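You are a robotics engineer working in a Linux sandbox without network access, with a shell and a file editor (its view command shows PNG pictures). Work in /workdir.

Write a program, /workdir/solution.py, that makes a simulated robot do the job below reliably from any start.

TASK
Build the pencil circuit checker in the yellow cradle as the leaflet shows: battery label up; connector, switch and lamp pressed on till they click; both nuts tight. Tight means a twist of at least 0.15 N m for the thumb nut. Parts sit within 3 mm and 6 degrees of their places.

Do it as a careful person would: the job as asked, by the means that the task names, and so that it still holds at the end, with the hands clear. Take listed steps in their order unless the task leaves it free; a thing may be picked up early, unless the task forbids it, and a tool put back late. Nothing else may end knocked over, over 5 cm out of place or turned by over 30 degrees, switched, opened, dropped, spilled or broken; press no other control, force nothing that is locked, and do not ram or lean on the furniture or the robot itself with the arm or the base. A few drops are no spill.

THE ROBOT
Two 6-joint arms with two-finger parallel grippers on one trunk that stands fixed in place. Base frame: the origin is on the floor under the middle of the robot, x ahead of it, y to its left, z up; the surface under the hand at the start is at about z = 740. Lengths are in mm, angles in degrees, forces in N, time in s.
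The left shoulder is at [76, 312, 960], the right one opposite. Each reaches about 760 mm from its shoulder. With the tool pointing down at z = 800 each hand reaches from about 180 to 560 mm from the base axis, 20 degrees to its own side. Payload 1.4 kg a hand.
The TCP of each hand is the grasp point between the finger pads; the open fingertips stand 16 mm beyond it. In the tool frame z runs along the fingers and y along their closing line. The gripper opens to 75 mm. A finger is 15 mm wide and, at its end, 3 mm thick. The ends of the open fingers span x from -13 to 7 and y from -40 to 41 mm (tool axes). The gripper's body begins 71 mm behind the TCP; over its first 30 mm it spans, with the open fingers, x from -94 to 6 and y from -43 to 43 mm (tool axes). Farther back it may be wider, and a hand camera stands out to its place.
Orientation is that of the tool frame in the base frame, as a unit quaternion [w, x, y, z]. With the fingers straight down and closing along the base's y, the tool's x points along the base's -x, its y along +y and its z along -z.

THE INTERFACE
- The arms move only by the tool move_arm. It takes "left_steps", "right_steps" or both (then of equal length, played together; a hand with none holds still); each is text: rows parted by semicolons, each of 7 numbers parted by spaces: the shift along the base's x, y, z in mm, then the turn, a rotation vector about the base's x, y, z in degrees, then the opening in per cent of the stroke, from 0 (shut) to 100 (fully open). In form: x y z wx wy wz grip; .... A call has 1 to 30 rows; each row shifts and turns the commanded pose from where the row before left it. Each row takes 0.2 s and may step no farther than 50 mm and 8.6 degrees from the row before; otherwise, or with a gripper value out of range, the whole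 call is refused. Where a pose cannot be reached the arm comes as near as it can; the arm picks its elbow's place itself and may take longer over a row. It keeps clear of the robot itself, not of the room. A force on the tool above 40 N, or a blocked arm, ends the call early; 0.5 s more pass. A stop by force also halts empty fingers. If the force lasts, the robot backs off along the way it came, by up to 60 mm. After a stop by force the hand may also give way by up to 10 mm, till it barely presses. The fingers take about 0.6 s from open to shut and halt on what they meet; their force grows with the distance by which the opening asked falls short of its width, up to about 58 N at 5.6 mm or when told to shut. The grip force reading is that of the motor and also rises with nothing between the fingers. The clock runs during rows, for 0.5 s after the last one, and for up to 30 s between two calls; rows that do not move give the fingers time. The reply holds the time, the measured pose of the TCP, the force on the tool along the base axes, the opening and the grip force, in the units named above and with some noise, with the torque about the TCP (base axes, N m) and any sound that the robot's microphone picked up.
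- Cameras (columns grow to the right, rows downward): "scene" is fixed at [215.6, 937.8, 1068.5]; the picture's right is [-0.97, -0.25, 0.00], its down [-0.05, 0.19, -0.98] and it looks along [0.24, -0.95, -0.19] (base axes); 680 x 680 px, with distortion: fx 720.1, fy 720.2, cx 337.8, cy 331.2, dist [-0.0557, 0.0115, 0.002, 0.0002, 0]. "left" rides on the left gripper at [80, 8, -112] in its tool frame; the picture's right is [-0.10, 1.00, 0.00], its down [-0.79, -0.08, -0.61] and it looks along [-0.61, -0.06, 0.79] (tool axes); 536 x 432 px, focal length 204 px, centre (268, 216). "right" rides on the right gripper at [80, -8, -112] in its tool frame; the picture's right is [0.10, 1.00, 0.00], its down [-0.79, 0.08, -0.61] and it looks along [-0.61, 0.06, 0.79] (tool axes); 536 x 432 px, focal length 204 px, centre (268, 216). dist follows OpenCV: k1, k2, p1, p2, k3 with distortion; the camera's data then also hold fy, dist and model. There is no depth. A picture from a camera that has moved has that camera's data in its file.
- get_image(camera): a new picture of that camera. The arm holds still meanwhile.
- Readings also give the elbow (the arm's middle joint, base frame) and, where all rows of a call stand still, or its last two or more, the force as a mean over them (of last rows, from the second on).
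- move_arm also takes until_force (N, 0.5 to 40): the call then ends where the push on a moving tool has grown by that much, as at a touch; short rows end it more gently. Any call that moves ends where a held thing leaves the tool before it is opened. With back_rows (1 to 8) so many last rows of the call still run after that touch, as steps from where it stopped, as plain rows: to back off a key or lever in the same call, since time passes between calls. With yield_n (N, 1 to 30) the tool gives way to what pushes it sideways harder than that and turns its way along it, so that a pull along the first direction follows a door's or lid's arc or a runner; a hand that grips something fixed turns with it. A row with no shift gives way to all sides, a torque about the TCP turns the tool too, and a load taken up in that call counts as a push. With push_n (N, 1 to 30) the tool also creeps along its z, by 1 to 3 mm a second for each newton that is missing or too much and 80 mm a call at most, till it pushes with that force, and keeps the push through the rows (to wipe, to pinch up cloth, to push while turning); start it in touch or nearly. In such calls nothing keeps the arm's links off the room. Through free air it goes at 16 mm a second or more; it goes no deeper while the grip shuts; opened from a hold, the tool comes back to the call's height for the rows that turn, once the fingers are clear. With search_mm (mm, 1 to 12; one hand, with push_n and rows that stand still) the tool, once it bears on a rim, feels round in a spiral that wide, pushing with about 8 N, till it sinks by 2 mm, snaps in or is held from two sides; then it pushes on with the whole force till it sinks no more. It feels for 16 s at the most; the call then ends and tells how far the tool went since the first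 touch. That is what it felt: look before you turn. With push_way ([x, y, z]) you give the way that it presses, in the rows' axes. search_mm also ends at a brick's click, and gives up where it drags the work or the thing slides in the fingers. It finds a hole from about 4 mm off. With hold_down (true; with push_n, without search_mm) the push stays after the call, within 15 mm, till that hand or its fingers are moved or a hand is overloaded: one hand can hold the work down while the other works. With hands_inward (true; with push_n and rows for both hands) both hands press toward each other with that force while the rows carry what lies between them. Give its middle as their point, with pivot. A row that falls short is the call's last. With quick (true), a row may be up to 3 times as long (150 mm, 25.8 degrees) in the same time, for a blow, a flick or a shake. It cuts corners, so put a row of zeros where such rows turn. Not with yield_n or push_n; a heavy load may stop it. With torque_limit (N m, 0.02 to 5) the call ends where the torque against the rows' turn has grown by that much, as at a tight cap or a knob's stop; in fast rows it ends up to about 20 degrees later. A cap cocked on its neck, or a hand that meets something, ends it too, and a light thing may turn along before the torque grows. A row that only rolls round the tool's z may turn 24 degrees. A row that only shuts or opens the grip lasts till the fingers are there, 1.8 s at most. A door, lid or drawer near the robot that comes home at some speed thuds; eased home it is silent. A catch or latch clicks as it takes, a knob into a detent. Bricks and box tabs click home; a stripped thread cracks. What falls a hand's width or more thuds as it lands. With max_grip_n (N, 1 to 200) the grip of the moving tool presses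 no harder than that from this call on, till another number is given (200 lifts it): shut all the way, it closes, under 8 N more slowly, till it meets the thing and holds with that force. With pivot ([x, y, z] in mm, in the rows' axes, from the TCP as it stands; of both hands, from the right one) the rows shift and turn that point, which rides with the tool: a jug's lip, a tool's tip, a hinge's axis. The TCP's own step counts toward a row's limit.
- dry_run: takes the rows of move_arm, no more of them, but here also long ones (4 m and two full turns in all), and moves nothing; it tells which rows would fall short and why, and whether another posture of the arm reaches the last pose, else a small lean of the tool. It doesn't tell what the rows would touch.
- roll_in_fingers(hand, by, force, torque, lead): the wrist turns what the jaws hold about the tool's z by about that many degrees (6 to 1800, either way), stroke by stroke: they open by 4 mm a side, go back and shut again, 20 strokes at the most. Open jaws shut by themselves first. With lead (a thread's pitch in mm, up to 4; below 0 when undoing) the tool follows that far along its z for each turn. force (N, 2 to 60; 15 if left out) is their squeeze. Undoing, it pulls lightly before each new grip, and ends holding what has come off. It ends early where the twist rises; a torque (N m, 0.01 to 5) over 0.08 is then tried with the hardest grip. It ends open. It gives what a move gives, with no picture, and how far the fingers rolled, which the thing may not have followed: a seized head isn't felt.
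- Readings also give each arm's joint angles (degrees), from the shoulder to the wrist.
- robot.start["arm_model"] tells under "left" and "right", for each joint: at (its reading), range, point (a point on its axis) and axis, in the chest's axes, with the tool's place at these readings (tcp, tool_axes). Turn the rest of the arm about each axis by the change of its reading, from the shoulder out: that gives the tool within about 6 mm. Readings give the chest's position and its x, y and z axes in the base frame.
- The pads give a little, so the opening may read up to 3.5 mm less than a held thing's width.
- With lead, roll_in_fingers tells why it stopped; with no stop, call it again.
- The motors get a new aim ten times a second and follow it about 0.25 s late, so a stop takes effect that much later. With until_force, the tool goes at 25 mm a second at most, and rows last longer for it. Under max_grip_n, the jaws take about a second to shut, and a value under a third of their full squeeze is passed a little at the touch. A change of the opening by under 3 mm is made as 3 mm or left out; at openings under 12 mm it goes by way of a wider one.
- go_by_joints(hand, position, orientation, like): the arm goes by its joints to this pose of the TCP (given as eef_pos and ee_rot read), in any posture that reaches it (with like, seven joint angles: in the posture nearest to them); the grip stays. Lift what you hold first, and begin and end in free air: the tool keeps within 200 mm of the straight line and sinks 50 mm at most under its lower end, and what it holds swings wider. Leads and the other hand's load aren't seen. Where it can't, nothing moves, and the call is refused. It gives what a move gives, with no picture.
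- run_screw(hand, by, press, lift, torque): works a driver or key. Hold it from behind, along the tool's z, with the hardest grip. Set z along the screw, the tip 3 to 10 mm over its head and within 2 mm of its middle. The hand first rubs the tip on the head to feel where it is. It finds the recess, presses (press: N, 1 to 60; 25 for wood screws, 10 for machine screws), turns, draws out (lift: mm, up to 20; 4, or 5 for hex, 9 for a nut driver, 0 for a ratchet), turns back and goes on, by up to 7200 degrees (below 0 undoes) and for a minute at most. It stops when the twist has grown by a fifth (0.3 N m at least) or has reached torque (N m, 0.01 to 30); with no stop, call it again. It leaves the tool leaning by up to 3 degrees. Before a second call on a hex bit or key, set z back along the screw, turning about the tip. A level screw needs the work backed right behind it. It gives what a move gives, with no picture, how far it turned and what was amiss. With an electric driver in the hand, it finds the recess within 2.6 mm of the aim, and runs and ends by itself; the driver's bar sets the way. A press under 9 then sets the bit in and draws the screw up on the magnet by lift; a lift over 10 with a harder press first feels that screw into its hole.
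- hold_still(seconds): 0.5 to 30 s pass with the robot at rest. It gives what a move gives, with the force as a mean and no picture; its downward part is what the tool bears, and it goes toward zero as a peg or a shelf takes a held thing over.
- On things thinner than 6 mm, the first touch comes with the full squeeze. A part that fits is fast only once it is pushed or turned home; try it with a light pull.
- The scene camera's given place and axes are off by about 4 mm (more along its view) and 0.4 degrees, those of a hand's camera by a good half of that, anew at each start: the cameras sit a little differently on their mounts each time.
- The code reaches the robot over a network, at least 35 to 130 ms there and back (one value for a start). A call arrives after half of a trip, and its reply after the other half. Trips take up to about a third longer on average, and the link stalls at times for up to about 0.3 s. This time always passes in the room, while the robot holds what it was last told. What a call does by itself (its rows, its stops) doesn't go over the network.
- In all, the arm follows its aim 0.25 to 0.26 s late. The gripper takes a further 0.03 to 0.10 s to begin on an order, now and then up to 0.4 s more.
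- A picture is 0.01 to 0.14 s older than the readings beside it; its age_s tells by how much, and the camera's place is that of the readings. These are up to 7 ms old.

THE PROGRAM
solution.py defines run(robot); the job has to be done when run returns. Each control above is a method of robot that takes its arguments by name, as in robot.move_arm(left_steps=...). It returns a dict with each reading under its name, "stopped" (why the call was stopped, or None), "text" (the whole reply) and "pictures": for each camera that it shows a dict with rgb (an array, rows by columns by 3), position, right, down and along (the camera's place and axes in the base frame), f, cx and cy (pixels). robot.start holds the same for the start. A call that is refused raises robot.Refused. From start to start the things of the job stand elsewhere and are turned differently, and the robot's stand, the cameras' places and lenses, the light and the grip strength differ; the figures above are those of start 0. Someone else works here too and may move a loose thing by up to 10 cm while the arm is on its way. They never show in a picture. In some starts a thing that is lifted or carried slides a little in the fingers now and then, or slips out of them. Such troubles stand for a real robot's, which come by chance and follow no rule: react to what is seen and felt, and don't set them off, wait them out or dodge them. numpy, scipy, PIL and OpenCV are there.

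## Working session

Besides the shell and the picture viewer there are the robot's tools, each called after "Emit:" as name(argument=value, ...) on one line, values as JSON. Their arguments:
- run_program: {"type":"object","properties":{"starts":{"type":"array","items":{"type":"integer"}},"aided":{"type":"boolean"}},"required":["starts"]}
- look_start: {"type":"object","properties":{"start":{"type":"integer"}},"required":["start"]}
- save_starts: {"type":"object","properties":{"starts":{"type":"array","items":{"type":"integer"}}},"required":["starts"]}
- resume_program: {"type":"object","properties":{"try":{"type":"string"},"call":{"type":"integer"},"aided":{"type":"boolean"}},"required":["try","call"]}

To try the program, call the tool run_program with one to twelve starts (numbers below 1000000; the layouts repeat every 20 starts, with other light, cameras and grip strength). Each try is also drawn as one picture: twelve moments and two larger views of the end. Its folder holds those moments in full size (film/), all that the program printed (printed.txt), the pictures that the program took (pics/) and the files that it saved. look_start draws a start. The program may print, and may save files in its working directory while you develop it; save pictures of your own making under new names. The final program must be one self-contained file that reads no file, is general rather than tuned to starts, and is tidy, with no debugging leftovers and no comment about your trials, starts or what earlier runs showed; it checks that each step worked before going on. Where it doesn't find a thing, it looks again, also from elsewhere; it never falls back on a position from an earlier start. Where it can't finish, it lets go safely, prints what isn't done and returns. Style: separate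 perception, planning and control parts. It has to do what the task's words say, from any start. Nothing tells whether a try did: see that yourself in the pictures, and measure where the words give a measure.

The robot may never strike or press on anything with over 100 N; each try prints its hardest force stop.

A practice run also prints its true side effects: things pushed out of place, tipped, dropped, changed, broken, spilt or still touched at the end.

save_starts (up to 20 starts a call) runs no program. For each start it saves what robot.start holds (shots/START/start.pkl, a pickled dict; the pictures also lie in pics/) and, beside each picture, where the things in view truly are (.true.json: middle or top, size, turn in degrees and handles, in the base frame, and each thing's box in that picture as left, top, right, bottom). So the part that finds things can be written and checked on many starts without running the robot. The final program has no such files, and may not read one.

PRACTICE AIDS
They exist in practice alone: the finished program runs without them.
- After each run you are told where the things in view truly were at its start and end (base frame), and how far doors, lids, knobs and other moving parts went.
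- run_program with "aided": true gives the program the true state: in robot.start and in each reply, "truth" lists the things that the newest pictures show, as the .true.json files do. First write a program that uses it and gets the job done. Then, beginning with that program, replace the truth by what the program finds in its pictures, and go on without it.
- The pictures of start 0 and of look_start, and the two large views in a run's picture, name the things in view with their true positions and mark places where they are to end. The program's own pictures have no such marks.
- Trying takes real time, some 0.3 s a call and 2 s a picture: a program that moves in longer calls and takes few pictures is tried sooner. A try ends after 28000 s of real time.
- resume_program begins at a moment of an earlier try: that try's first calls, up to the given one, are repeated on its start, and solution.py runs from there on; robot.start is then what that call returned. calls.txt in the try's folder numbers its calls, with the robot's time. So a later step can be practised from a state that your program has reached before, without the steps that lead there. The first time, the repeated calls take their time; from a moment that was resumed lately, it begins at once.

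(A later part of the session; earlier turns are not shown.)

```bash
cd /workdir; sed -n 1,420p src/i_job.py
```

```text
# ======================================================================================
# Control: looking around
# ======================================================================================


class Scout:
    """Takes the hands' cameras to where they can see, and keeps the bench up to date."""

    def __init__(self, hands, bench, planner):
        self.hands, self.bench, self.planner = hands, bench, planner

    def look_at(self, place, distance, swings=(0,), hands=None):
        """Views of a place from so many degrees round it, as far as a hand can get them."""
        views = []
        for swing in swings:
            if vantage := self.planner.vantage(np.array(place, float), distance, swing, hands):
                hand, tool = vantage
                hand.travel(tool, FULL_OPENING)
                views.append(hand.look())
        return views

    def glimpses(self, pictures):
        """Rough places of the cradle in the base frame: from the pictures at hand, then from new ones."""
        def sight(picture):
            return sight_cradle(View(picture), TABLE_IN_BASE - TABLE_LEVEL)

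        yield max((sight(pictures[hand.side]) for hand in self.hands), key=lambda sighting: sighting[1])[0]
        yield sight(pictures["scene"])[0]
        for hand in self.hands:
            hand.travel(hand.calibration.base @ pointing_down((380, 0, 980), 0, 20))
            yield sight(hand.photograph())[0]

    def get_bearings(self, hand, middle):
        """Tries to tie a hand's readings to the mat, given roughly where the cradle is in the base frame."""
        for back, height in ((50, 105), (80, 130), (20, 90)):
            hand.calibration = Calibration(hand.kinematics, pose(CRADLE_MIDDLE - middle))
            hand.tool = hand.calibration.true_pose(hand.angles)
            ahead = max(CRADLE_MIDDLE[0] - back, hand.calibration.base[0, 3] + 290)
            hand.travel(pointing_down((ahead, 0, height), -hand.shoulder[1] / 15, 5), FULL_OPENING)
            shots = [(hand.photograph(), hand.opening)]
            hand.set_opening(30)
            shots.append((hand.photograph(), hand.opening))
            hand.mount = measure_mount(shots, nominal_mount(hand.side))
            view = View(shots[0][0], hand.tool @ hand.mount)
            register(view)
            view.screens = gripper_bodies(view.camera @ inv(hand.mount), FULL_OPENING)
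            shifts = [(x, y, 0) for x in range(-100, 101, 50) for y in range(-100, 101, 50)]
            (gain, due), shift = max((weigh(Thing(CRADLE, pose(shift)), [view], [(BOARD, pose(shift))]), shift)
                                     for shift in shifts)
            note('bearings', hand.side, view.registered, gain, due, shift, hand.mount[:3, 3])  #D
            if view.registered and gain > 0.6 * due > 0:
                tool = shifted(view.camera, -np.array(shift)) @ inv(hand.mount)
                hand.calibration.learn(hand.angles, tool)
                hand.tool, self.bench.base = tool, hand.calibration.base
                return True
        return False

    def sweep(self, hand, swing=0):
        """Views of the half of the board on a hand's side."""
        side, views = np.sign(hand.shoulder[1]), []
        for x, y in ((-70, 30), (-70, 160), (-70, 280), (85, 280), (85, 160), (85, 30)):
            with contextlib.suppress(Trouble):
                views += self.look_at((x, side * y, 0), 225, [swing], [hand])
        return views

    def survey(self, pictures):
        """Finds the mat with each hand, and the parts on it."""
        middles, views = self.glimpses(pictures), []
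        for hand in reversed(self.hands):
            for middle in middles:
                with contextlib.suppress(Trouble):
                    if middle is not None and self.get_bearings(hand, middle):
                        break
            else:
                raise Trouble("the cradle and the mat could not be made out")
            known = np.r_[apply(inv(self.bench.base), CRADLE_MIDDLE)[:2], middle[2]]
            middles = itertools.chain([known], self.glimpses(pictures))
            views += self.sweep(hand)
        self.bench.discover(views, 1.05)

    def examine(self, thing):
        """Finds a doubtful thing anew from close by."""
        self.bench.forget(thing)
        self.bench.discover(self.look_at(thing.place, 170, (35, 0, -35)), 0.9, leaning=True, hints=[thing])
        confirmed = {other for other in self.bench.loose if norm(other.place - thing.place) < 20}
        self.bench.doubtful -= confirmed
        if not confirmed:
            self.bench.mirages.append(thing)

    def search(self, kind):
        """Looks for a missing part: where it was last seen first, then all over the board."""
        def found(views, leaning):
            self.bench.discover(views, 0.9 if leaning else 1.05, leaning)
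            return any(thing.kind is kind for thing in self.bench.loose)

        for swing in (30, -30):
            place = self.bench.last_seen.get(kind)
            if place is not None and found(self.look_at(place * (1, 1, 0), 210, (swing, 0, -swing)), True):
                return
            for hand in sorted(self.hands, key=lambda hand: hand.parked):
                if found(self.sweep(hand, swing), swing < 0):
                    return
        self.bench.mirages.clear()
        raise Trouble(f"no {kind.name} is to be found")

    def inspect(self):
        """Strikes off the fitted parts that two looks at the cradle do not show."""
        gone = self.bench.fitted
        for swing in (0, 40):
            gone = self.bench.vanished(gone, self.look_at(CRADLE_MIDDLE, 180, [swing])) if gone else []
        for thing in gone:
            self.bench.forget(thing)


# ======================================================================================
# Control: handling the parts
# ======================================================================================

TIGHT = 0.35            # N m, by the motors' reading
RUNNING_GRIP = 12.0     # N; a nut that has come home slips in so light a grip
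SNAPPING_GRIP = 45.0
SNAPPED_SPAN = 57.4     # the opening with battery and connector home in that grip
FULL_GRIP = 200.0
NUT_OPENING = 33.0
FINGER_THICKNESS = 3.9  # where it passes the top of the cradle's posts
GROPING = ((0, 0), (0, 0), (0, 0), (0.7, 0), (-0.7, 0), (0, 0.8), (0, -0.8), (1.4, 0), (-1.4, 0))


class Fitter:
    """The skills of a hand, each guided by its camera."""

    def __init__(self, bench, planner):
        self.bench, self.planner = bench, planner

    def recheck(self, thing, view, least_merit):
        """Brings a loose thing's pose up to date; it is trouble if it is not where it was."""
        scenery = self.bench.scenery(thing)
        seen, support = refine(lengthwise(thing, [view], scenery), [view], scenery)
        gain, due = weigh(seen, [view], scenery)
        note('   recheck', step_between(thing.frame, seen.frame)[[0, 1, 5]], '%.2f %.2f %.0f' % (support, gain / (due + 1), due))  #D
        if gain / (due + 100) + support < least_merit:
            self.bench.forget(thing)
            raise Trouble(f"the {thing.kind.name} is not where it was")
        thing.frame = seen.frame

    def pick(self, thing, transfer):
        hand, grip = transfer.hand, transfer.grip
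        thing.frame = transfer.source
        above = corners_of([thing.body])[:, 2].max() - thing.place[2] + 9
        hand.travel(raised(thing.frame @ grip.tool, above + 18), transfer.opening)
        self.recheck(thing, hand.look(), 0.9)
        hand.approach(raised(thing.frame @ grip.tool, above))
        self.recheck(thing, hand.look(), 0.75)
        for _ in range(3):
            hand.move(thing.frame @ grip.tool, touching=True)
            self.recheck(thing, hand.look(), 0.6)
            miss = step_between(hand.tool, thing.frame @ grip.tool)
            note('   at grip', miss)  #D
            if norm(miss[:3]) < 1.5:
                break
            if miss[2] < -4.5:
                self.bench.doubtful.add(thing)
                raise Trouble(f"the fingers do not get down round the {thing.kind.name}")
            hand.aim = moved(hand.aim, -0.7 * miss)
        self.bench.forget(thing)
        hand.set_opening(max(grip.width - 8, 0), pace=3, max_grip_n=FULL_GRIP)
        if not -4.5 < hand.opening - grip.width < 2:
            raise Trouble(f"the fingers missed the {thing.kind.name}")
        seen, support = refine(thing, [hand.look()], self.bench.scenery())
        hand.held = Thing(thing.kind, inv(hand.tool) @ seen.frame)
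        note('   gripped', step_between(inv(grip.tool), hand.held.frame), '%.2f' % support, 'moved', step_between(thing.frame, seen.frame)[[0, 1, 5]])  #D

    def watch(self, hand, seat=None):
        """The pose of the held thing, or of the empty tool, from a new picture.  A seat is measured too."""
        view = hand.look()
        if not hand.held:
            return hand.tool
        thing = Thing(hand.held.kind, hand.tool @ hand.held.frame)
        axes = hand.tool[:3, :3]
        freedom = np.zeros((6, 5))
        freedom[:3, 0], freedom[:3, 1], freedom[3:, 2:] = (0, 0, 2), 0.5 * axes[:, 1], axes * (0.5, 2, 1)
        seen, support = refine(thing, [view], self.bench.scenery(), freedom)
        slide = step_between(thing.frame, seen.frame)
        note('   watch', seen.place, 'in hand', slide, '%.2f' % support)  #D
        if norm(slide[:3]) < 1.2 and norm(slide[3:]) < 2:
            seen.frame = moved(thing.frame, 0.3 * slide)
        hand.held.frame = inv(hand.tool) @ seen.frame
        if seat:
            others = self.bench.things(seat) + [seen.body]
            found, support = refine(seat, [view], others, SLIDING / 10, reaches=(2, 1.5))
            seat.frame = moved(seat.frame, 0.6 * step_between(seat.frame, found.frame))
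            note('   seat', found.place, '%.2f %.2f' % (yaw_of(found.frame), support))  #D
        return seen.frame

    def carry(self, hand, target, seat=None):
        hand.travel(hand.placing(target))
        self.watch(hand, seat)
        self.bench.base = hand.calibration.base

    def line_up(self, hand, seat, place):
        """Brings the held thing, in free air, to a pose in the frame of its seat."""
        for attempt in range(5):
            hand.approach(hand.placing(seat.frame @ place), 0.5 if attempt else 0.8)
            miss = step_between(self.watch(hand, seat), seat.frame @ place)
            note('   line up', miss)  #D
            if norm(miss[:2]) < 0.45 + 0.1 * attempt and abs(miss[2]) < 1.5 and norm(miss[3:]) < 1.5:
                return

    def sink(self, hand, target, height):
        """Lowers the held thing to a pose from so far above it.  Returns None, or the height it stuck at."""
        bias, corners = np.zeros(6), hand.held.kind.corners if hand.held else np.zeros((1, 3))
        for level in np.linspace(height, -1, int((height + 1) / 5.5) + 2)[1:]:
            wanted = raised(target, level)
            hand.move(hand.placing(moved(wanted, bias)), pace=3.0, touching=True)
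            seen = self.watch(hand)
            miss, above = step_between(seen, wanted), apply(seen - wanted, corners)[:, 2].max()
            note('   lowered', '%.1f' % level, miss, '%.1f' % above)  #D
            if above > 3.2:
                return level + above
            bias += 0.4 * miss * (1, 1, 0, 1, 1, 1)
        return None if norm(miss[:2]) < 1.4 else 0.0

    def insert(self, hand, seat, place, entry, tries=len(GROPING)):
        """Lowers the held thing to a pose on its seat, lifting it and trying again when it catches."""
        for attempt, offset in enumerate(GROPING[:tries]):
            aim = shifted(place, (*offset, 0))
            if attempt:
                hand.move(hand.placing(raised(seat.frame @ aim, entry + 3)), touching=True)
            self.line_up(hand, seat, raised(aim, entry + 2.5))
            entry = self.sink(hand, seat.frame @ aim, entry + 2.5)
            if entry is None:
                return
            note('  CAUGHT at %.1f' % entry)  #D
        raise Snag("it keeps catching on the way down")

    def press(self, hand, goal, way, most):
        """Pushes the held thing toward its goal, harder and harder, till just after a click."""
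        target, bias = hand.placing(goal), np.zeros(6)
        for force in np.arange(2.5, most + 1, 2.5):
            home = hand.clicked
            hand.lean(moved(target, bias), force * way)
            hand.look()
            if home:
                break
            miss = step_between(hand.tool @ hand.held.frame, goal)
            note('   press', force, miss)  #D
            miss[:3] -= way * (miss[:3] @ way)
            bias += 0.6 * miss
        hand.move(shifted(target, way * ((hand.tool - target)[:3, 3] @ way)), touching=True)
        self.watch(hand)

    def let_go(self, hand):
        if hand.held:
            self.bench.last_seen[hand.held.kind] = (hand.tool @ hand.held.frame)[:3, 3]
        hand.release(self.planner.release_opening(hand))
        hand.move(raised(hand.tool, 30))

    def lay_down(self, hand, destination):
        """Puts the held thing on the mat or on a rest."""
        self.carry(hand, raised(destination, 20))
        with contextlib.suppress(Snag):
            self.insert(hand, Thing(CRADLE, pose()), destination, 7, tries=3)
        self.let_go(hand)

    def fit(self, hand, step, turn):
        """Puts the held part, so turned, in its place, and sees that it has stayed there."""
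        seat, part = step.seat, step.part
        goal = inv(seat.frame) @ pose(step.goal[:3, 3], turn)
        start, entry = shifted(goal, step.rest), step.entry - step.rest[2]
        self.carry(hand, raised(seat.frame @ start, entry + 12), seat)
        hand.clicked = False
        for attempt in itertools.count():
            self.insert(hand, seat, start, entry)
            if step.push:
                self.press(hand, seat.frame @ goal, -unit(step.rest), step.push)
            if hand.clicked or part.kind not in PLUGS:
                break
            hand.move(*(hand.placing(raised(seat.frame @ start, height)) for height in (0, entry + 3)))
            if attempt == 2:
                raise Trouble("it does not click home")
        due = seat.frame @ (goal if step.push else start)
        part.frame = pose((*(hand.tool @ hand.held.frame)[:2, 3], due[2, 3]), due[:3, :3])
        self.let_go(hand)
        view = hand.look()
        self.bench.fitted.append(part)
        for thing in [seat] * (seat.kind is BATTERY) + [part] * (part.kind not in (NUT, *PLUGS)):
            thing.frame = refine(thing, [view], self.bench.scenery(thing))[0].frame
        note('  FITTED', step.name, step_between(due, part.frame), hand.clicked)  #D
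        snapped = hand.clicked and part.kind in (CONNECTOR, *PLUGS)
        if not snapped and (self.bench.vanished([part], [view]) or not step.admits(part.frame)):
            self.bench.forget(part)
            raise Trouble("it has not stayed in its place")
        step.fast = snapped

    def squeeze(self, battery, connector):
        """Snaps the connector on between the fingers, as the board would slide away from a push."""
        cradle = self.bench.cradle
        faces = np.array([corners_of([battery.body])[:, 0].min(), corners_of([connector.body])[:, 0].max()])
        pads = (faces + cradle.place[0] + BETWEEN_POSTS + (FINGER_THICKNESS, -FINGER_THICKNESS)) / 2
        pinch = self.planner.pinch((pads.mean(), *battery.place[1:]))
        if not pinch:
            raise Trouble("no hand can squeeze it on")
        (hand, tool), opening = pinch, np.ptp(pads)
        note('  pinch', hand.side, faces, pads, tool[:3, 2], tool[:3, 0])  #D
        hand.travel(raised(tool, 30), opening)
        hand.look()
        hand.clicked = False
        for height in (0, 2):
            self.insert(hand, cradle, raised(inv(cradle.frame) @ tool, height), 13.5 - height)
            hand.send([STILL] * 4, 0, touching=True, max_grip_n=SNAPPING_GRIP)
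            span = hand.opening
            hand.release(opening)
            hand.move(raised(hand.tool, 30))
            if hand.clicked or abs(span - SNAPPED_SPAN) < 0.5:
                battery.frame = cradle.frame @ BATTERY_AT_WALL
                connector.frame = battery.frame @ CONNECTOR_ON_BATTERY
                return
        self.bench.forget(connector)
        raise Trouble("it does not click home")

    def straddle(self, hand, nut, grip):
        """Centres the open fingers on a nut on its stud, and measures how high it sits."""
        for _ in range(3):
            seen, support = refine(nut, [hand.look()], self.bench.scenery(nut), np.eye(6)[:, 2:3] * 2)
            nut.frame = moved(nut.frame, 0.6 * step_between(nut.frame, seen.frame))
            miss = step_between(hand.tool, pose(nut.place) @ grip)
            note('   straddle %.1f' % seen.place[2], miss, '%.2f' % support)  #D
            if norm(miss[:3]) < 2.0:
                return
            hand.move(pose(nut.place) @ grip, heed=0.5)

    @staticmethod
    def spin(hand, path):
        """Runs a nut down in a light grip, and tells whether it met resistance."""
        hand.send([STILL] * 2, 0, touching=True, max_grip_n=RUNNING_GRIP)
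        return hand.move(*path, turn=25.5, quick=True, touching=True, torque_limit=0.1)

    @staticmethod
    def wrench(hand, path):
        """Turns a nut bit by bit in a hard grip, and tells whether it got tight."""
        hand.send([STILL] * 2, 0, touching=True, max_grip_n=FULL_GRIP)
        twists = [0.0, 0.0]
        for tool in path:
            hand.move(tool, touching=True)
            twists.append(hand.torque[2])
            if np.mean(twists[-3:]) > TIGHT:
                return True
        return False

    def tighten(self, nut, goal):
        """Screws a nut down its stud, stroke by stroke, till it is tight."""
        nut.frame = pose((*goal[:2, 3], nut.place[2]))
        strokes = self.planner.strokes(nut)
        if not strokes:
            raise Trouble("no hand can turn it")
        hand, grip, sweep = strokes
        pace = min(24.0, 3.5 / max(norm(grip[:2, 2]), 0.01))
        angles = np.linspace(0, sweep, int(sweep / pace) + 2)
        note('  strokes', hand.side, grip[:3, 2], sweep)  #D

        def at(angle, lead=THREAD_PITCH):
            return raised(pose(nut.place, (0, 0, -angle)), -lead * angle / 360) @ grip

        hand.travel(raised(at(0), 18), NUT_OPENING)
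        hand.look()
        hand.move(at(0))
        home = False
        for _ in range(int(3600 / sweep)):
            self.straddle(hand, nut, grip)
            if home and self.wrench(hand, map(at, np.arange(3, min(sweep, 75), 3))):
                hand.release(NUT_OPENING)
                hand.move(raised(hand.tool, 25))
                return
            home = not home and self.spin(hand, map(at, angles[1:])) and nut.place[2] < goal[2, 3] + 2.5
            reached = np.argmin([norm(rot_vector(inv(at(angle)) @ hand.tool)) for angle in angles])
            nut.frame = raised(nut.frame, -THREAD_PITCH * angles[reached] / 360)
            hand.release(NUT_OPENING)
            hand.move(*(at(angle, 0) for angle in angles[reached::-1]), turn=25.5, quick=True, heed=0.5)
        raise Trouble("it does not get tight")


# ======================================================================================
# Control: the job
# ======================================================================================

MOST_EFFORTS = 12


class Job:
    def __init__(self, robot):
        self.hands = left, right = Hand(robot, "left"), Hand(robot, "right")
        left.partner, right.partner = right, left
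        self.bench = Bench()
        self.planner = Planner(self.hands, self.bench)
        self.scout = Scout(self.hands, self.bench, self.planner)
        self.fitter = Fitter(self.bench, self.planner)
        self.steps = leaflet(self.bench.cradle)
        self.transfer = None

    def undone(self):
        return [step for step in self.steps
                if step.part not in self.bench.fitted or (step.part.kind in (CONNECTOR, NUT) and not step.fast)]

    def carry_out(self, thing, transfer, step):
        """Takes a part, and fits it or lays it down to be taken anew."""
        self.transfer = transfer
        self.fitter.pick(thing, transfer)
        if transfer.final:
            self.fitter.fit(transfer.hand, step, transfer.destination[:3, :3])
        else:
            self.fitter.lay_down(transfer.hand, transfer.destination)
            self.bench.discover(self.scout.look_at(transfer.destination[:3, 3], 190, hands=[transfer.hand]), 1.05)

    def adopt(self, thing, step):
        """Counts a part as fitted that has been found lying in its place."""
        self.bench.forget(thing)
        self.bench.fitted.append(step.part)
        step.part.frame, step.fast = thing.frame, False
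```

```bash
cd /workdir; sed -n 420,501p src/i_job.py; cat src/g_plan.py
```

```text
    def clear_room(self):
        """Moves the parts away that the pencils would come to lie over."""
        room = Obstacles([(PENCIL_ROOM, self.bench.cradle.frame)])
        for thing in list(self.bench.loose):
            if thing.kind is not PENCIL and thing in self.bench.loose and room.clearance([thing.body], 1) < 1:
                step = next(step for step in self.undone() if step.part.kind is thing.kind)
                if transfer := self.planner.by_way_of_mat(thing, step):
                    self.carry_out(thing, transfer, step)

    def fetch(self, step):
        """Does the next thing that brings a step's part nearer to its place."""
        kind = step.part.kind
        if kind is PENCIL:
            self.clear_room()
        if not any(thing.kind is kind for thing in self.bench.loose):
            self.scout.search(kind)
        things = [thing for thing in self.bench.loose if thing.kind is kind]
        for plan, thing in itertools.product((self.planner.straight_in, self.planner.by_way_of_mat), things):
            if thing in self.bench.doubtful:
                return self.scout.examine(thing)
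            if kind not in PLUGS and step.admits(thing.frame):
                return self.adopt(thing, step)
            if transfer := plan(thing, step):
                return self.carry_out(thing, transfer, step)
        self.bench.doubtful.update(things)
        raise Trouble("no hand can take it")

    def advance(self, step):
        if step.part not in self.bench.fitted:
            return self.fetch(step)
        if step.part.kind is NUT:
            self.fitter.tighten(step.part, step.goal)
        else:
            self.fitter.squeeze(step.seat, step.part)
        step.fast = True

    def recover(self):
        """Frees the working hand, putting back what it still holds, and sees what is left in the cradle."""
        for hand in self.hands:
            if not hand.parked:
                hand.failures.append(hand.tool)
            if hand.held and hand.gripping:
                with contextlib.suppress(Trouble):
                    self.fitter.lay_down(hand, self.transfer.source)
            if hand.held or hand.touching:
                with contextlib.suppress(Trouble):
                    self.fitter.let_go(hand)
        with contextlib.suppress(Trouble):
            self.scout.inspect()

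    def build(self):
        efforts = collections.Counter()
        while undone := self.undone():
            step = undone[0]
            efforts[step] += 1
            if efforts[step] > MOST_EFFORTS:
                raise Trouble(f"the {step.name} could not be fitted")
            note('STEP', step.name)  #D
            try:
                self.advance(step)
                if not self.undone():
                    self.scout.inspect()
            except Trouble as trouble:
                print(f"{step.name}: {trouble}")
                self.recover()

    def withdraw(self):
        for hand in self.hands:
            with contextlib.suppress(Trouble):
                hand.park()


def run(robot):
    job = Job(robot)
    try:
        job.scout.survey(robot.start["pictures"])
        job.build()
        print("The circuit checker is built.")
    except Trouble as trouble:
        print(f"Stopped: {trouble}.  Not done:", ", ".join(step.name for step in job.undone()))
    job.withdraw()

# ======================================================================================
# Planning: which hand takes a part, how, and where to
# ======================================================================================

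Grip = collections.namedtuple("Grip", "tool width cost")    # tool: the tool's pose in the part's frame
Transfer = collections.namedtuple("Transfer", "hand grip opening source destination final")

GAPS = (13.0, 9.0, 5.0)     # by which the open fingers may be wider than a part
PAD_GIVE = 1.0
REGRIP_COST = 25.0
PENCIL_ROOM = [box((55, 122), (-34, 34), (0, 30), WOOD, spacing=3)]


class Step:
    """A part's place on its seat, which is the cradle or a part in it, and its way there.

    entry: how far above its place the part is free of the cradle.
    rest: where, from its place, it gets to without a push or a turn.
    push: the most newtons with which it is pushed from there.
    fast: whether the part has clicked home or been screwed tight.
    """

    def __init__(self, name, kind, seat, place, yaw, entry, rest=(0, 0, 0), push=0.0):
        self.name, self.part, self.seat, self.place = name, Thing(kind, pose()), seat, pose(place, (0, 0, yaw))
        self.entry, self.rest, self.push, self.fast = entry, np.array(rest, float), push, False

    @property
    def goal(self):
        return self.seat.frame @ self.place

    def admits(self, frame):
        """Whether a part in that pose is in its place, or on its way there from where it comes to rest."""
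        kind, goal = self.part.kind, self.goal
        miss = step_between(goal, kind.nearest_twin(frame, goal))
        off = miss[:3] - np.clip(miss[:3], 0, self.rest)
        return norm(off[:2]) < 2.5 and abs(off[2]) < 2.5 and norm(miss[3:] * (kind is not PENCIL, 1, kind is not NUT)) < 6

    def ways(self):
        """For each way round in which the part may go in, poses that it passes, last one first."""
        start = shifted(self.goal, self.rest)
        if self.part.kind is NUT:
            return [[start @ pose(turn=(0, 0, yaw))] for yaw in range(0, 90, 15)]
        return [[self.goal, start]]


def leaflet(cradle):
    """The steps in their order.  The connector's place is where it touches the battery's terminals."""
    near, far = STUDS_X
    battery = Step("battery", BATTERY, cradle, (-2.6, 0, 13.7), 0, 9)
    return [battery,
            Step("connector", CONNECTOR, battery.part, (31.2, 0, 0), 0, 16, (2, 0, 0), 5),
            Step("right pencil", PENCIL, cradle, (29.8, -NOTCH_Y, 19), 0, 6.5, (1.4, 0, 0), 2.5),
            Step("left pencil", PENCIL, cradle, (29.8, NOTCH_Y, 19), 0, 6.5, (1.4, 0, 0), 2.5),
            Step("far clamp bar", BAR, cradle, (far, 0, 27), 90, 19.5),
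            Step("near clamp bar", BAR, cradle, (near, 0, 27), 90, 19.5),
            Step("far thumb nut", NUT, cradle, (far, 0, 40.3), 0, 10.7, (0, 0, 7)),
            Step("near thumb nut", NUT, cradle, (near, 0, 40.3), 0, 10.7, (0, 0, 7)),
            Step("switch", SWITCH, cradle, (SOCKET_X, 15, 20.3), 90, 8, (0, 0, 7), 20),
            Step("lamp", LAMP, cradle, (SOCKET_X, -15, 20.3), 90, 8, (0, 0, 7), 20)]


@functools.cache
def grips_for(kind):
    grips = []
    for axis, sign, handle in itertools.product(kind.jaws, (1, -1), kind.handles):
        if axis == 0 and handle:
            continue
        jaw, extent = np.eye(3)[axis], kind.corners[:, axis]
        middle = jaw * (extent.min() + extent.max()) / 2 + (handle, 0, 0)
        for angle, depth in itertools.product(np.arange(0, 360, 7.5), (3, 1.5, 0, -2)):
            along = rot(jaw * angle) @ np.roll(jaw, 1)
            turn = np.c_[np.cross(sign * jaw, along), sign * jaw, along]
            grips.append(Grip(pose(middle + (depth - FINGER_TIP) * along, turn), np.ptp(extent),
                              0.45 * (3 - depth) ** 2 + 0.1 * abs(handle)))
    return grips


def bounds_of(bodies):
    pieces = [(solid, frame) for solids, frame in bodies for solid in solids]
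    corners = [apply(frame, solid.corners) for solid, frame in pieces]
    return pieces, np.array([points.min(0) for points in corners]), np.array([points.max(0) for points in corners])


class Obstacles:
    def __init__(self, bodies):
        self.pieces, self.lows, self.highs = bounds_of(bodies)

    def clearance(self, bodies, enough):
        """The least distance of the bodies from the obstacles, up to what is enough."""
        pieces, lows, highs = bounds_of(bodies)
        gaps = np.maximum(lows[:, None] - self.highs, self.lows - highs[:, None]).max(2)
        for i, j in np.argwhere(gaps < enough):
            if gaps[i, j] < enough and enough > 0:
                (solid, frame), (other, other_frame) = pieces[i], self.pieces[j]
                between = inv(other_frame) @ frame
                gap = min(other.distance(apply(between, solid.points)).min(),
                          solid.distance(apply(inv(between), other.points)).min())
                enough = min(enough, max(gap, gaps[i, j]))
        return enough

    def gripper_clearance(self, tool, opening):
        """The room that the fingertips have; the rest of the gripper counts as 4 mm larger."""
        *fingers, palm = gripper_bodies(tool, opening)
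        room = self.clearance([(solids[2:], frame) for solids, frame in fingers] + [palm, (CAMERA_BODY, tool)], 9) - 4
        return self.clearance([(solids[:2], frame) for solids, frame in fingers], room)

    def crowding(self, frames, grip, gap):
        """A cost for how close a grip comes to the obstacles at these poses, and when opened at the first."""
        room = self.gripper_clearance(frames[0] @ grip.tool, grip.width + gap)
        for frame in frames:
            if room > 0.2:
                room = min(room, self.gripper_clearance(frame @ grip.tool, grip.width - PAD_GIVE))
        return 16 / (room + 1) - 16 / 6 if room > 0.2 else np.inf


class Planner:
    def __init__(self, hands, bench):
        self.hands, self.bench = hands, bench

    def awkwardness(self, tools, floors):
        """For each hand, how awkward it is to have the tool at these poses; inf where it cannot be."""
        costs = np.full((len(self.hands), *tools.shape[:-2]), np.inf, np.float32)
        free = tools[..., 2, 2] < -0.55
        margins = 1.2 + 0.06 * np.linalg.norm(GRIPPER_CORNERS[:, ::2] - (0, FINGER_TIP), axis=1) - 0.36
        lowest = (tools[free][:, 2, :3] @ GRIPPER_CORNERS.T - margins).min(1) + tools[free][:, 2, 3]
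        free[free] = lowest > np.broadcast_to(floors, free.shape)[free]
        tools = tools[free]
        lifted = pose((0, 0, 45)) @ tools
        lean = np.degrees(np.arccos(np.minimum(-tools[:, 2, 2], 1)))
        for hand, cost in zip(self.hands, costs):
            spare = np.minimum(hand.spare(tools), hand.spare(lifted))
            away = np.linalg.norm(tools[:, :2, 3] - hand.shoulder[:2], axis=1)
            cost[free] = np.where(spare > 3, 40 / np.maximum(spare, 1) + lean / 10 + (lean / 18) ** 2 + away / 150, np.inf)
        return costs

    def holds(self, kind, frames):
        """The awkwardness of each hand's each grip on a part at each of these poses: [pose, hand, grip]."""
        tools = np.array([grip.tool for grip in grips_for(kind)])
        return np.array([self.awkwardness(frame @ tools, support_level(frame[:3, 3])) for frame in frames])

    def misgiving(self, hand, tool, place):
        """A cost for a pose that is close to the robot's body, or hides a place behind it, or has failed before."""
        eye, place = apply(inv(self.bench.base), [(tool @ hand.mount)[:3, 3], place])
        sightline = np.min([solid.distance(np.linspace(eye, place, 12)) for solid in TORSO], axis=0)
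        failures = sum(norm(np.delete(step_between(tool, failed), 2)) < 20 for failed in hand.failures)
        return 20 * (sightline.min() < 12) + max(0.0, 65 - sightline[0]) / 2 + 12 * failures

    def choose(self, thing, ways, costs, final):
        """The best transfer that touches nothing, given the costs of the ways of putting the thing down."""
        grips, sources = grips_for(thing.kind), [thing.frame @ twin for twin in thing.kind.twins]
        picks = self.holds(thing.kind, sources) + [grip.cost for grip in grips]
        beside_board = [(BOARD, pose())] if support_level(thing.place) < 0 else []
        obstacles = Obstacles(self.bench.obstacles(thing) + beside_board)

        @functools.cache
        def taking(source, grip):
            return min((obstacles.crowding([sources[source]], grips[grip], gap) + (GAPS[0] - gap) / 2, gap)
                       for gap in GAPS)

        @functools.cache
        def putting(way, grip):
            return obstacles.crowding(ways[way], grips[grip], GAPS[-1] - 2)

        options = [(picks[source, side, grip] + costs[way, side, grip], source, way, side, grip)
                   for source, side, grip in np.argwhere(np.isfinite(picks + costs.min(0)))
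                   for way in np.argsort(costs[:, side, grip])[:12]]
        best, least = None, np.inf
        for cost, source, way, side, index in sorted(options):
            if cost >= least - 0.2:
                break
            hand, grip, ends = self.hands[side], grips[index], (sources[source], ways[way][0])
            extra, gap = taking(source, index)
            if cost + extra < least:
                cost += putting(way, index) + sum(self.misgiving(hand, end @ grip.tool, end[:3, 3]) for end in ends)
            if cost + extra < least - 0.2:
                best, least = Transfer(hand, grip, grip.width + gap, *ends, final), cost + extra
        note('  plan', thing.kind.name, final, '%.1f' % least, best and (best.hand.side, 'open %.0f/%.0f' % (best.opening, best.grip.width), best.grip.tool[:3, 3], 'pick z,x', (best.source @ best.grip.tool)[:3, 2], (best.source @ best.grip.tool)[:3, 0], 'put', best.destination[:3, 3], best.destination[2, :3], (best.destination @ best.grip.tool)[:3, 2], (best.destination @ best.grip.tool)[:3, 0]))  #D
        return best

    def goal_costs(self, step):
        """The awkwardness of each grip at its worst over the step's movement."""
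        return np.array([self.holds(step.part.kind, way).max(0) for way in step.ways()])

    def straight_in(self, thing, step):
        return self.choose(thing, step.ways(), self.goal_costs(step), True)

    def free_places(self, thing):
        """A few open places on the mat: near the thing, and where both hands reach."""
        places = np.array(list(itertools.product(range(-130, 111, 20), range(-290, 291, 20))), float)
        _, lows, highs = bounds_of(self.bench.obstacles(thing) + [(PENCIL_ROOM, self.bench.cradle.frame)])
        outside = np.maximum(lows[:, :2] - places[:, None], places[:, None] - highs[:, :2]).clip(0)
        room = np.minimum(np.linalg.norm(outside, axis=2).min(1), (MAT_HALF - np.abs(places)).min(1) + 15)
        reaches = np.array([np.linalg.norm(places - hand.shoulder[:2], axis=1) for hand in self.hands])
        merit = np.minimum(room - min(thing.kind.radius, 40), 45) - 0.1 * abs(reaches.min(0) - 380)
        near, shared = 0.04 * np.linalg.norm(places - thing.place[:2], axis=1), 0.25 * reaches.max(0).clip(480)
        for drawback in (near, shared, near, shared):
            place = places[(merit - drawback).argmax()]
            merit[np.linalg.norm(places - place, axis=1) < 70] = -np.inf
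            yield place

    def stations(self, thing):
        """Poses in which the thing could be laid down, each with the poses from which it would settle there."""
        kind, stations = thing.kind, []
        leans = [rot(angle * way) for way in np.eye(3) for angle in (-22.5, -15, 15, 22.5)]
        is_plug = kind in PLUGS
        for place, turn in itertools.product(self.free_places(thing), kind.lies):
            if not (is_plug and turn[2, 2] > 0.9):
                turns = [turn] + [turn @ lean for lean in leans if not is_plug and (turn @ lean)[2] @ turn[2] < 0.99]
                stations.append([kind.resting(place, leaning, 0.0) for leaning in turns])
        for rest in self.bench.rests:
            if is_plug and rest.kind is PLUG_REST:
                slot = raised(rest.frame, PLUG_REST_LEVEL)
                frames = [slot @ pose(turn=lean) @ pose((0, 0, 12)) for lean in [np.eye(3)] + leans[:8]]
                stations.append([raised(frame, PLUG_REST_LEVEL - apply(frame, kind.solids[0].corners)[:, 2].min())
                                 for frame in frames])
        others = Obstacles([body for body in self.bench.obstacles(thing) if body[0] is not PLUG_REST.solids])
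        return [frames for frames in stations if others.clearance([(kind.solids[:1], frames[0])], 5) >= 5]

    def by_way_of_mat(self, thing, step):
        """A transfer to where the thing can be taken anew, in as few stages as may be."""
        kind, stations = thing.kind, self.stations(thing)
        picks = np.array([self.holds(kind, [frames[0] @ twin for twin in kind.twins]).min(0) for frames in stations])
        picks += [grip.cost for grip in grips_for(kind)]
        destinations = [frame for frames in stations for frame in frames]
        station = np.repeat(np.arange(len(stations)), [len(frames) for frames in stations])
        leans = np.array([kind.angle_between(frame, frames[0]) for frames in stations for frame in frames])
        puts = self.holds(kind, destinations) + np.float32(leans[:, None, None] / 3)
        onward, goals, obstacles = self.goal_costs(step), step.ways(), Obstacles(self.bench.obstacles(thing))
        for way, side, index in np.argwhere(np.isfinite(onward)):
            goal, grip = goals[way][0], grips_for(kind)[index]
            onward[way, side, index] += (obstacles.crowding(goals[way], grip, GAPS[-1] - 2)
                                         + self.misgiving(self.hands[side], goal @ grip.tool, goal[:3, 3]))
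        onward = onward.min(0)
        for _ in range(3):
            costs = puts + (picks + onward).min((1, 2))[station, None, None] + REGRIP_COST
            onward = np.minimum(onward, costs.min(0))
        return self.choose(thing, [[frame] for frame in destinations], costs, False)

    def vantage(self, place, distance, swing=0, hands=None):
        """A hand and a pose from which it sees a place beside its fingers, or None."""
        obstacles, options = Obstacles(self.bench.obstacles()), []
        for hand, turn, pitch in itertools.product(hands or self.hands, range(-90, 91, 15), range(-20, 41, 10)):
            outward = place - hand.shoulder
            tool = pointing_down((0, 0, 0), np.degrees(np.arctan2(outward[1], outward[0])) / 2 + turn, pitch)
            tool = shifted(tool, place - apply(tool, hand.mount[:3, 3] + distance * np.array([-0.3, 0, 0.954])))
            if hand.spare(tool) > 4 and tool[2, 3] > 60:
                cost = abs(turn - swing) + abs(pitch - 10) + norm(outward[:2]) / 4 + 30 * hand.parked
                options.append((cost, hand, tool))
        for _, hand, tool in sorted(options, key=lambda option: option[0]):
            bodies = gripper_bodies(tool, FULL_OPENING) + [(CAMERA_BODY, tool)]
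            if obstacles.clearance(bodies, 15) >= 15 and self.misgiving(hand, tool, place) < 2:
                return hand, tool
        return None

    def release_opening(self, hand):
        """The widest of a few openings at which a hand's fingers touch nothing."""
        obstacles = Obstacles(self.bench.obstacles())
        roomy = (gap for gap in GAPS if obstacles.gripper_clearance(hand.tool, hand.opening + gap) > 1)
        return hand.opening + next(roomy, GAPS[-1])

    def pinch(self, place):
        """A hand and its pose for closing along the cradle with the fingertips at a place, or None."""
        options = []
        for hand, yaw, pitch in itertools.product(self.hands, (90, -90), range(-30, 31, 5)):
            tool = raised(pointing_down(place, yaw, pitch) @ pose((0, 0, -FINGER_TIP)), abs(pitch) / 10)
            spare = min(hand.spare(tool), hand.spare(raised(tool, 45)))
            if spare > 3:
                cost = abs(pitch) / 2 + 40 / spare + 3 * hand.parked + self.misgiving(hand, tool, place)
                options.append((cost, hand, tool))
        return min(options, key=lambda option: option[0])[1:] if options else None

    def strokes(self, nut):
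        """The hand, its first pose about a nut and the angle of the longest easy clockwise stroke, or None."""
        obstacles = Obstacles(self.bench.obstacles(nut))
        yaws, options = np.arange(200, -201, -5), []
        for pitch in range(0, 46, 5):
            grips = np.array([pointing_down((0, 0, 0), yaw, pitch) for yaw in yaws])
            grips = grips @ pose((0, 0, 3 - pitch / 20 - FINGER_TIP))
            tools = pose(nut.place) @ grips
            clear = np.array([obstacles.gripper_clearance(tool, 32) > 1.5 for tool in tools])
            for hand in self.hands:
                good = clear & (hand.spare(tools) > 4) & (hand.spare(pose((0, 0, 25)) @ tools) > 2)
                good[good] = [self.misgiving(hand, tool, nut.place) < 8 for tool in tools[good]]
                for first, end in np.flatnonzero(np.diff(np.r_[False, good, False])).reshape(-1, 2):
                    excess = max(0, end - first - 19) // 2 if pitch else 0
                    sweep = yaws[first + excess] - yaws[end - excess - 1]
                    options += [(sweep - 0.6 * pitch, hand, grips[first + excess], sweep)] * int(sweep >= 30)
        return max(options, key=lambda option: option[0])[1:] if options else None
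```

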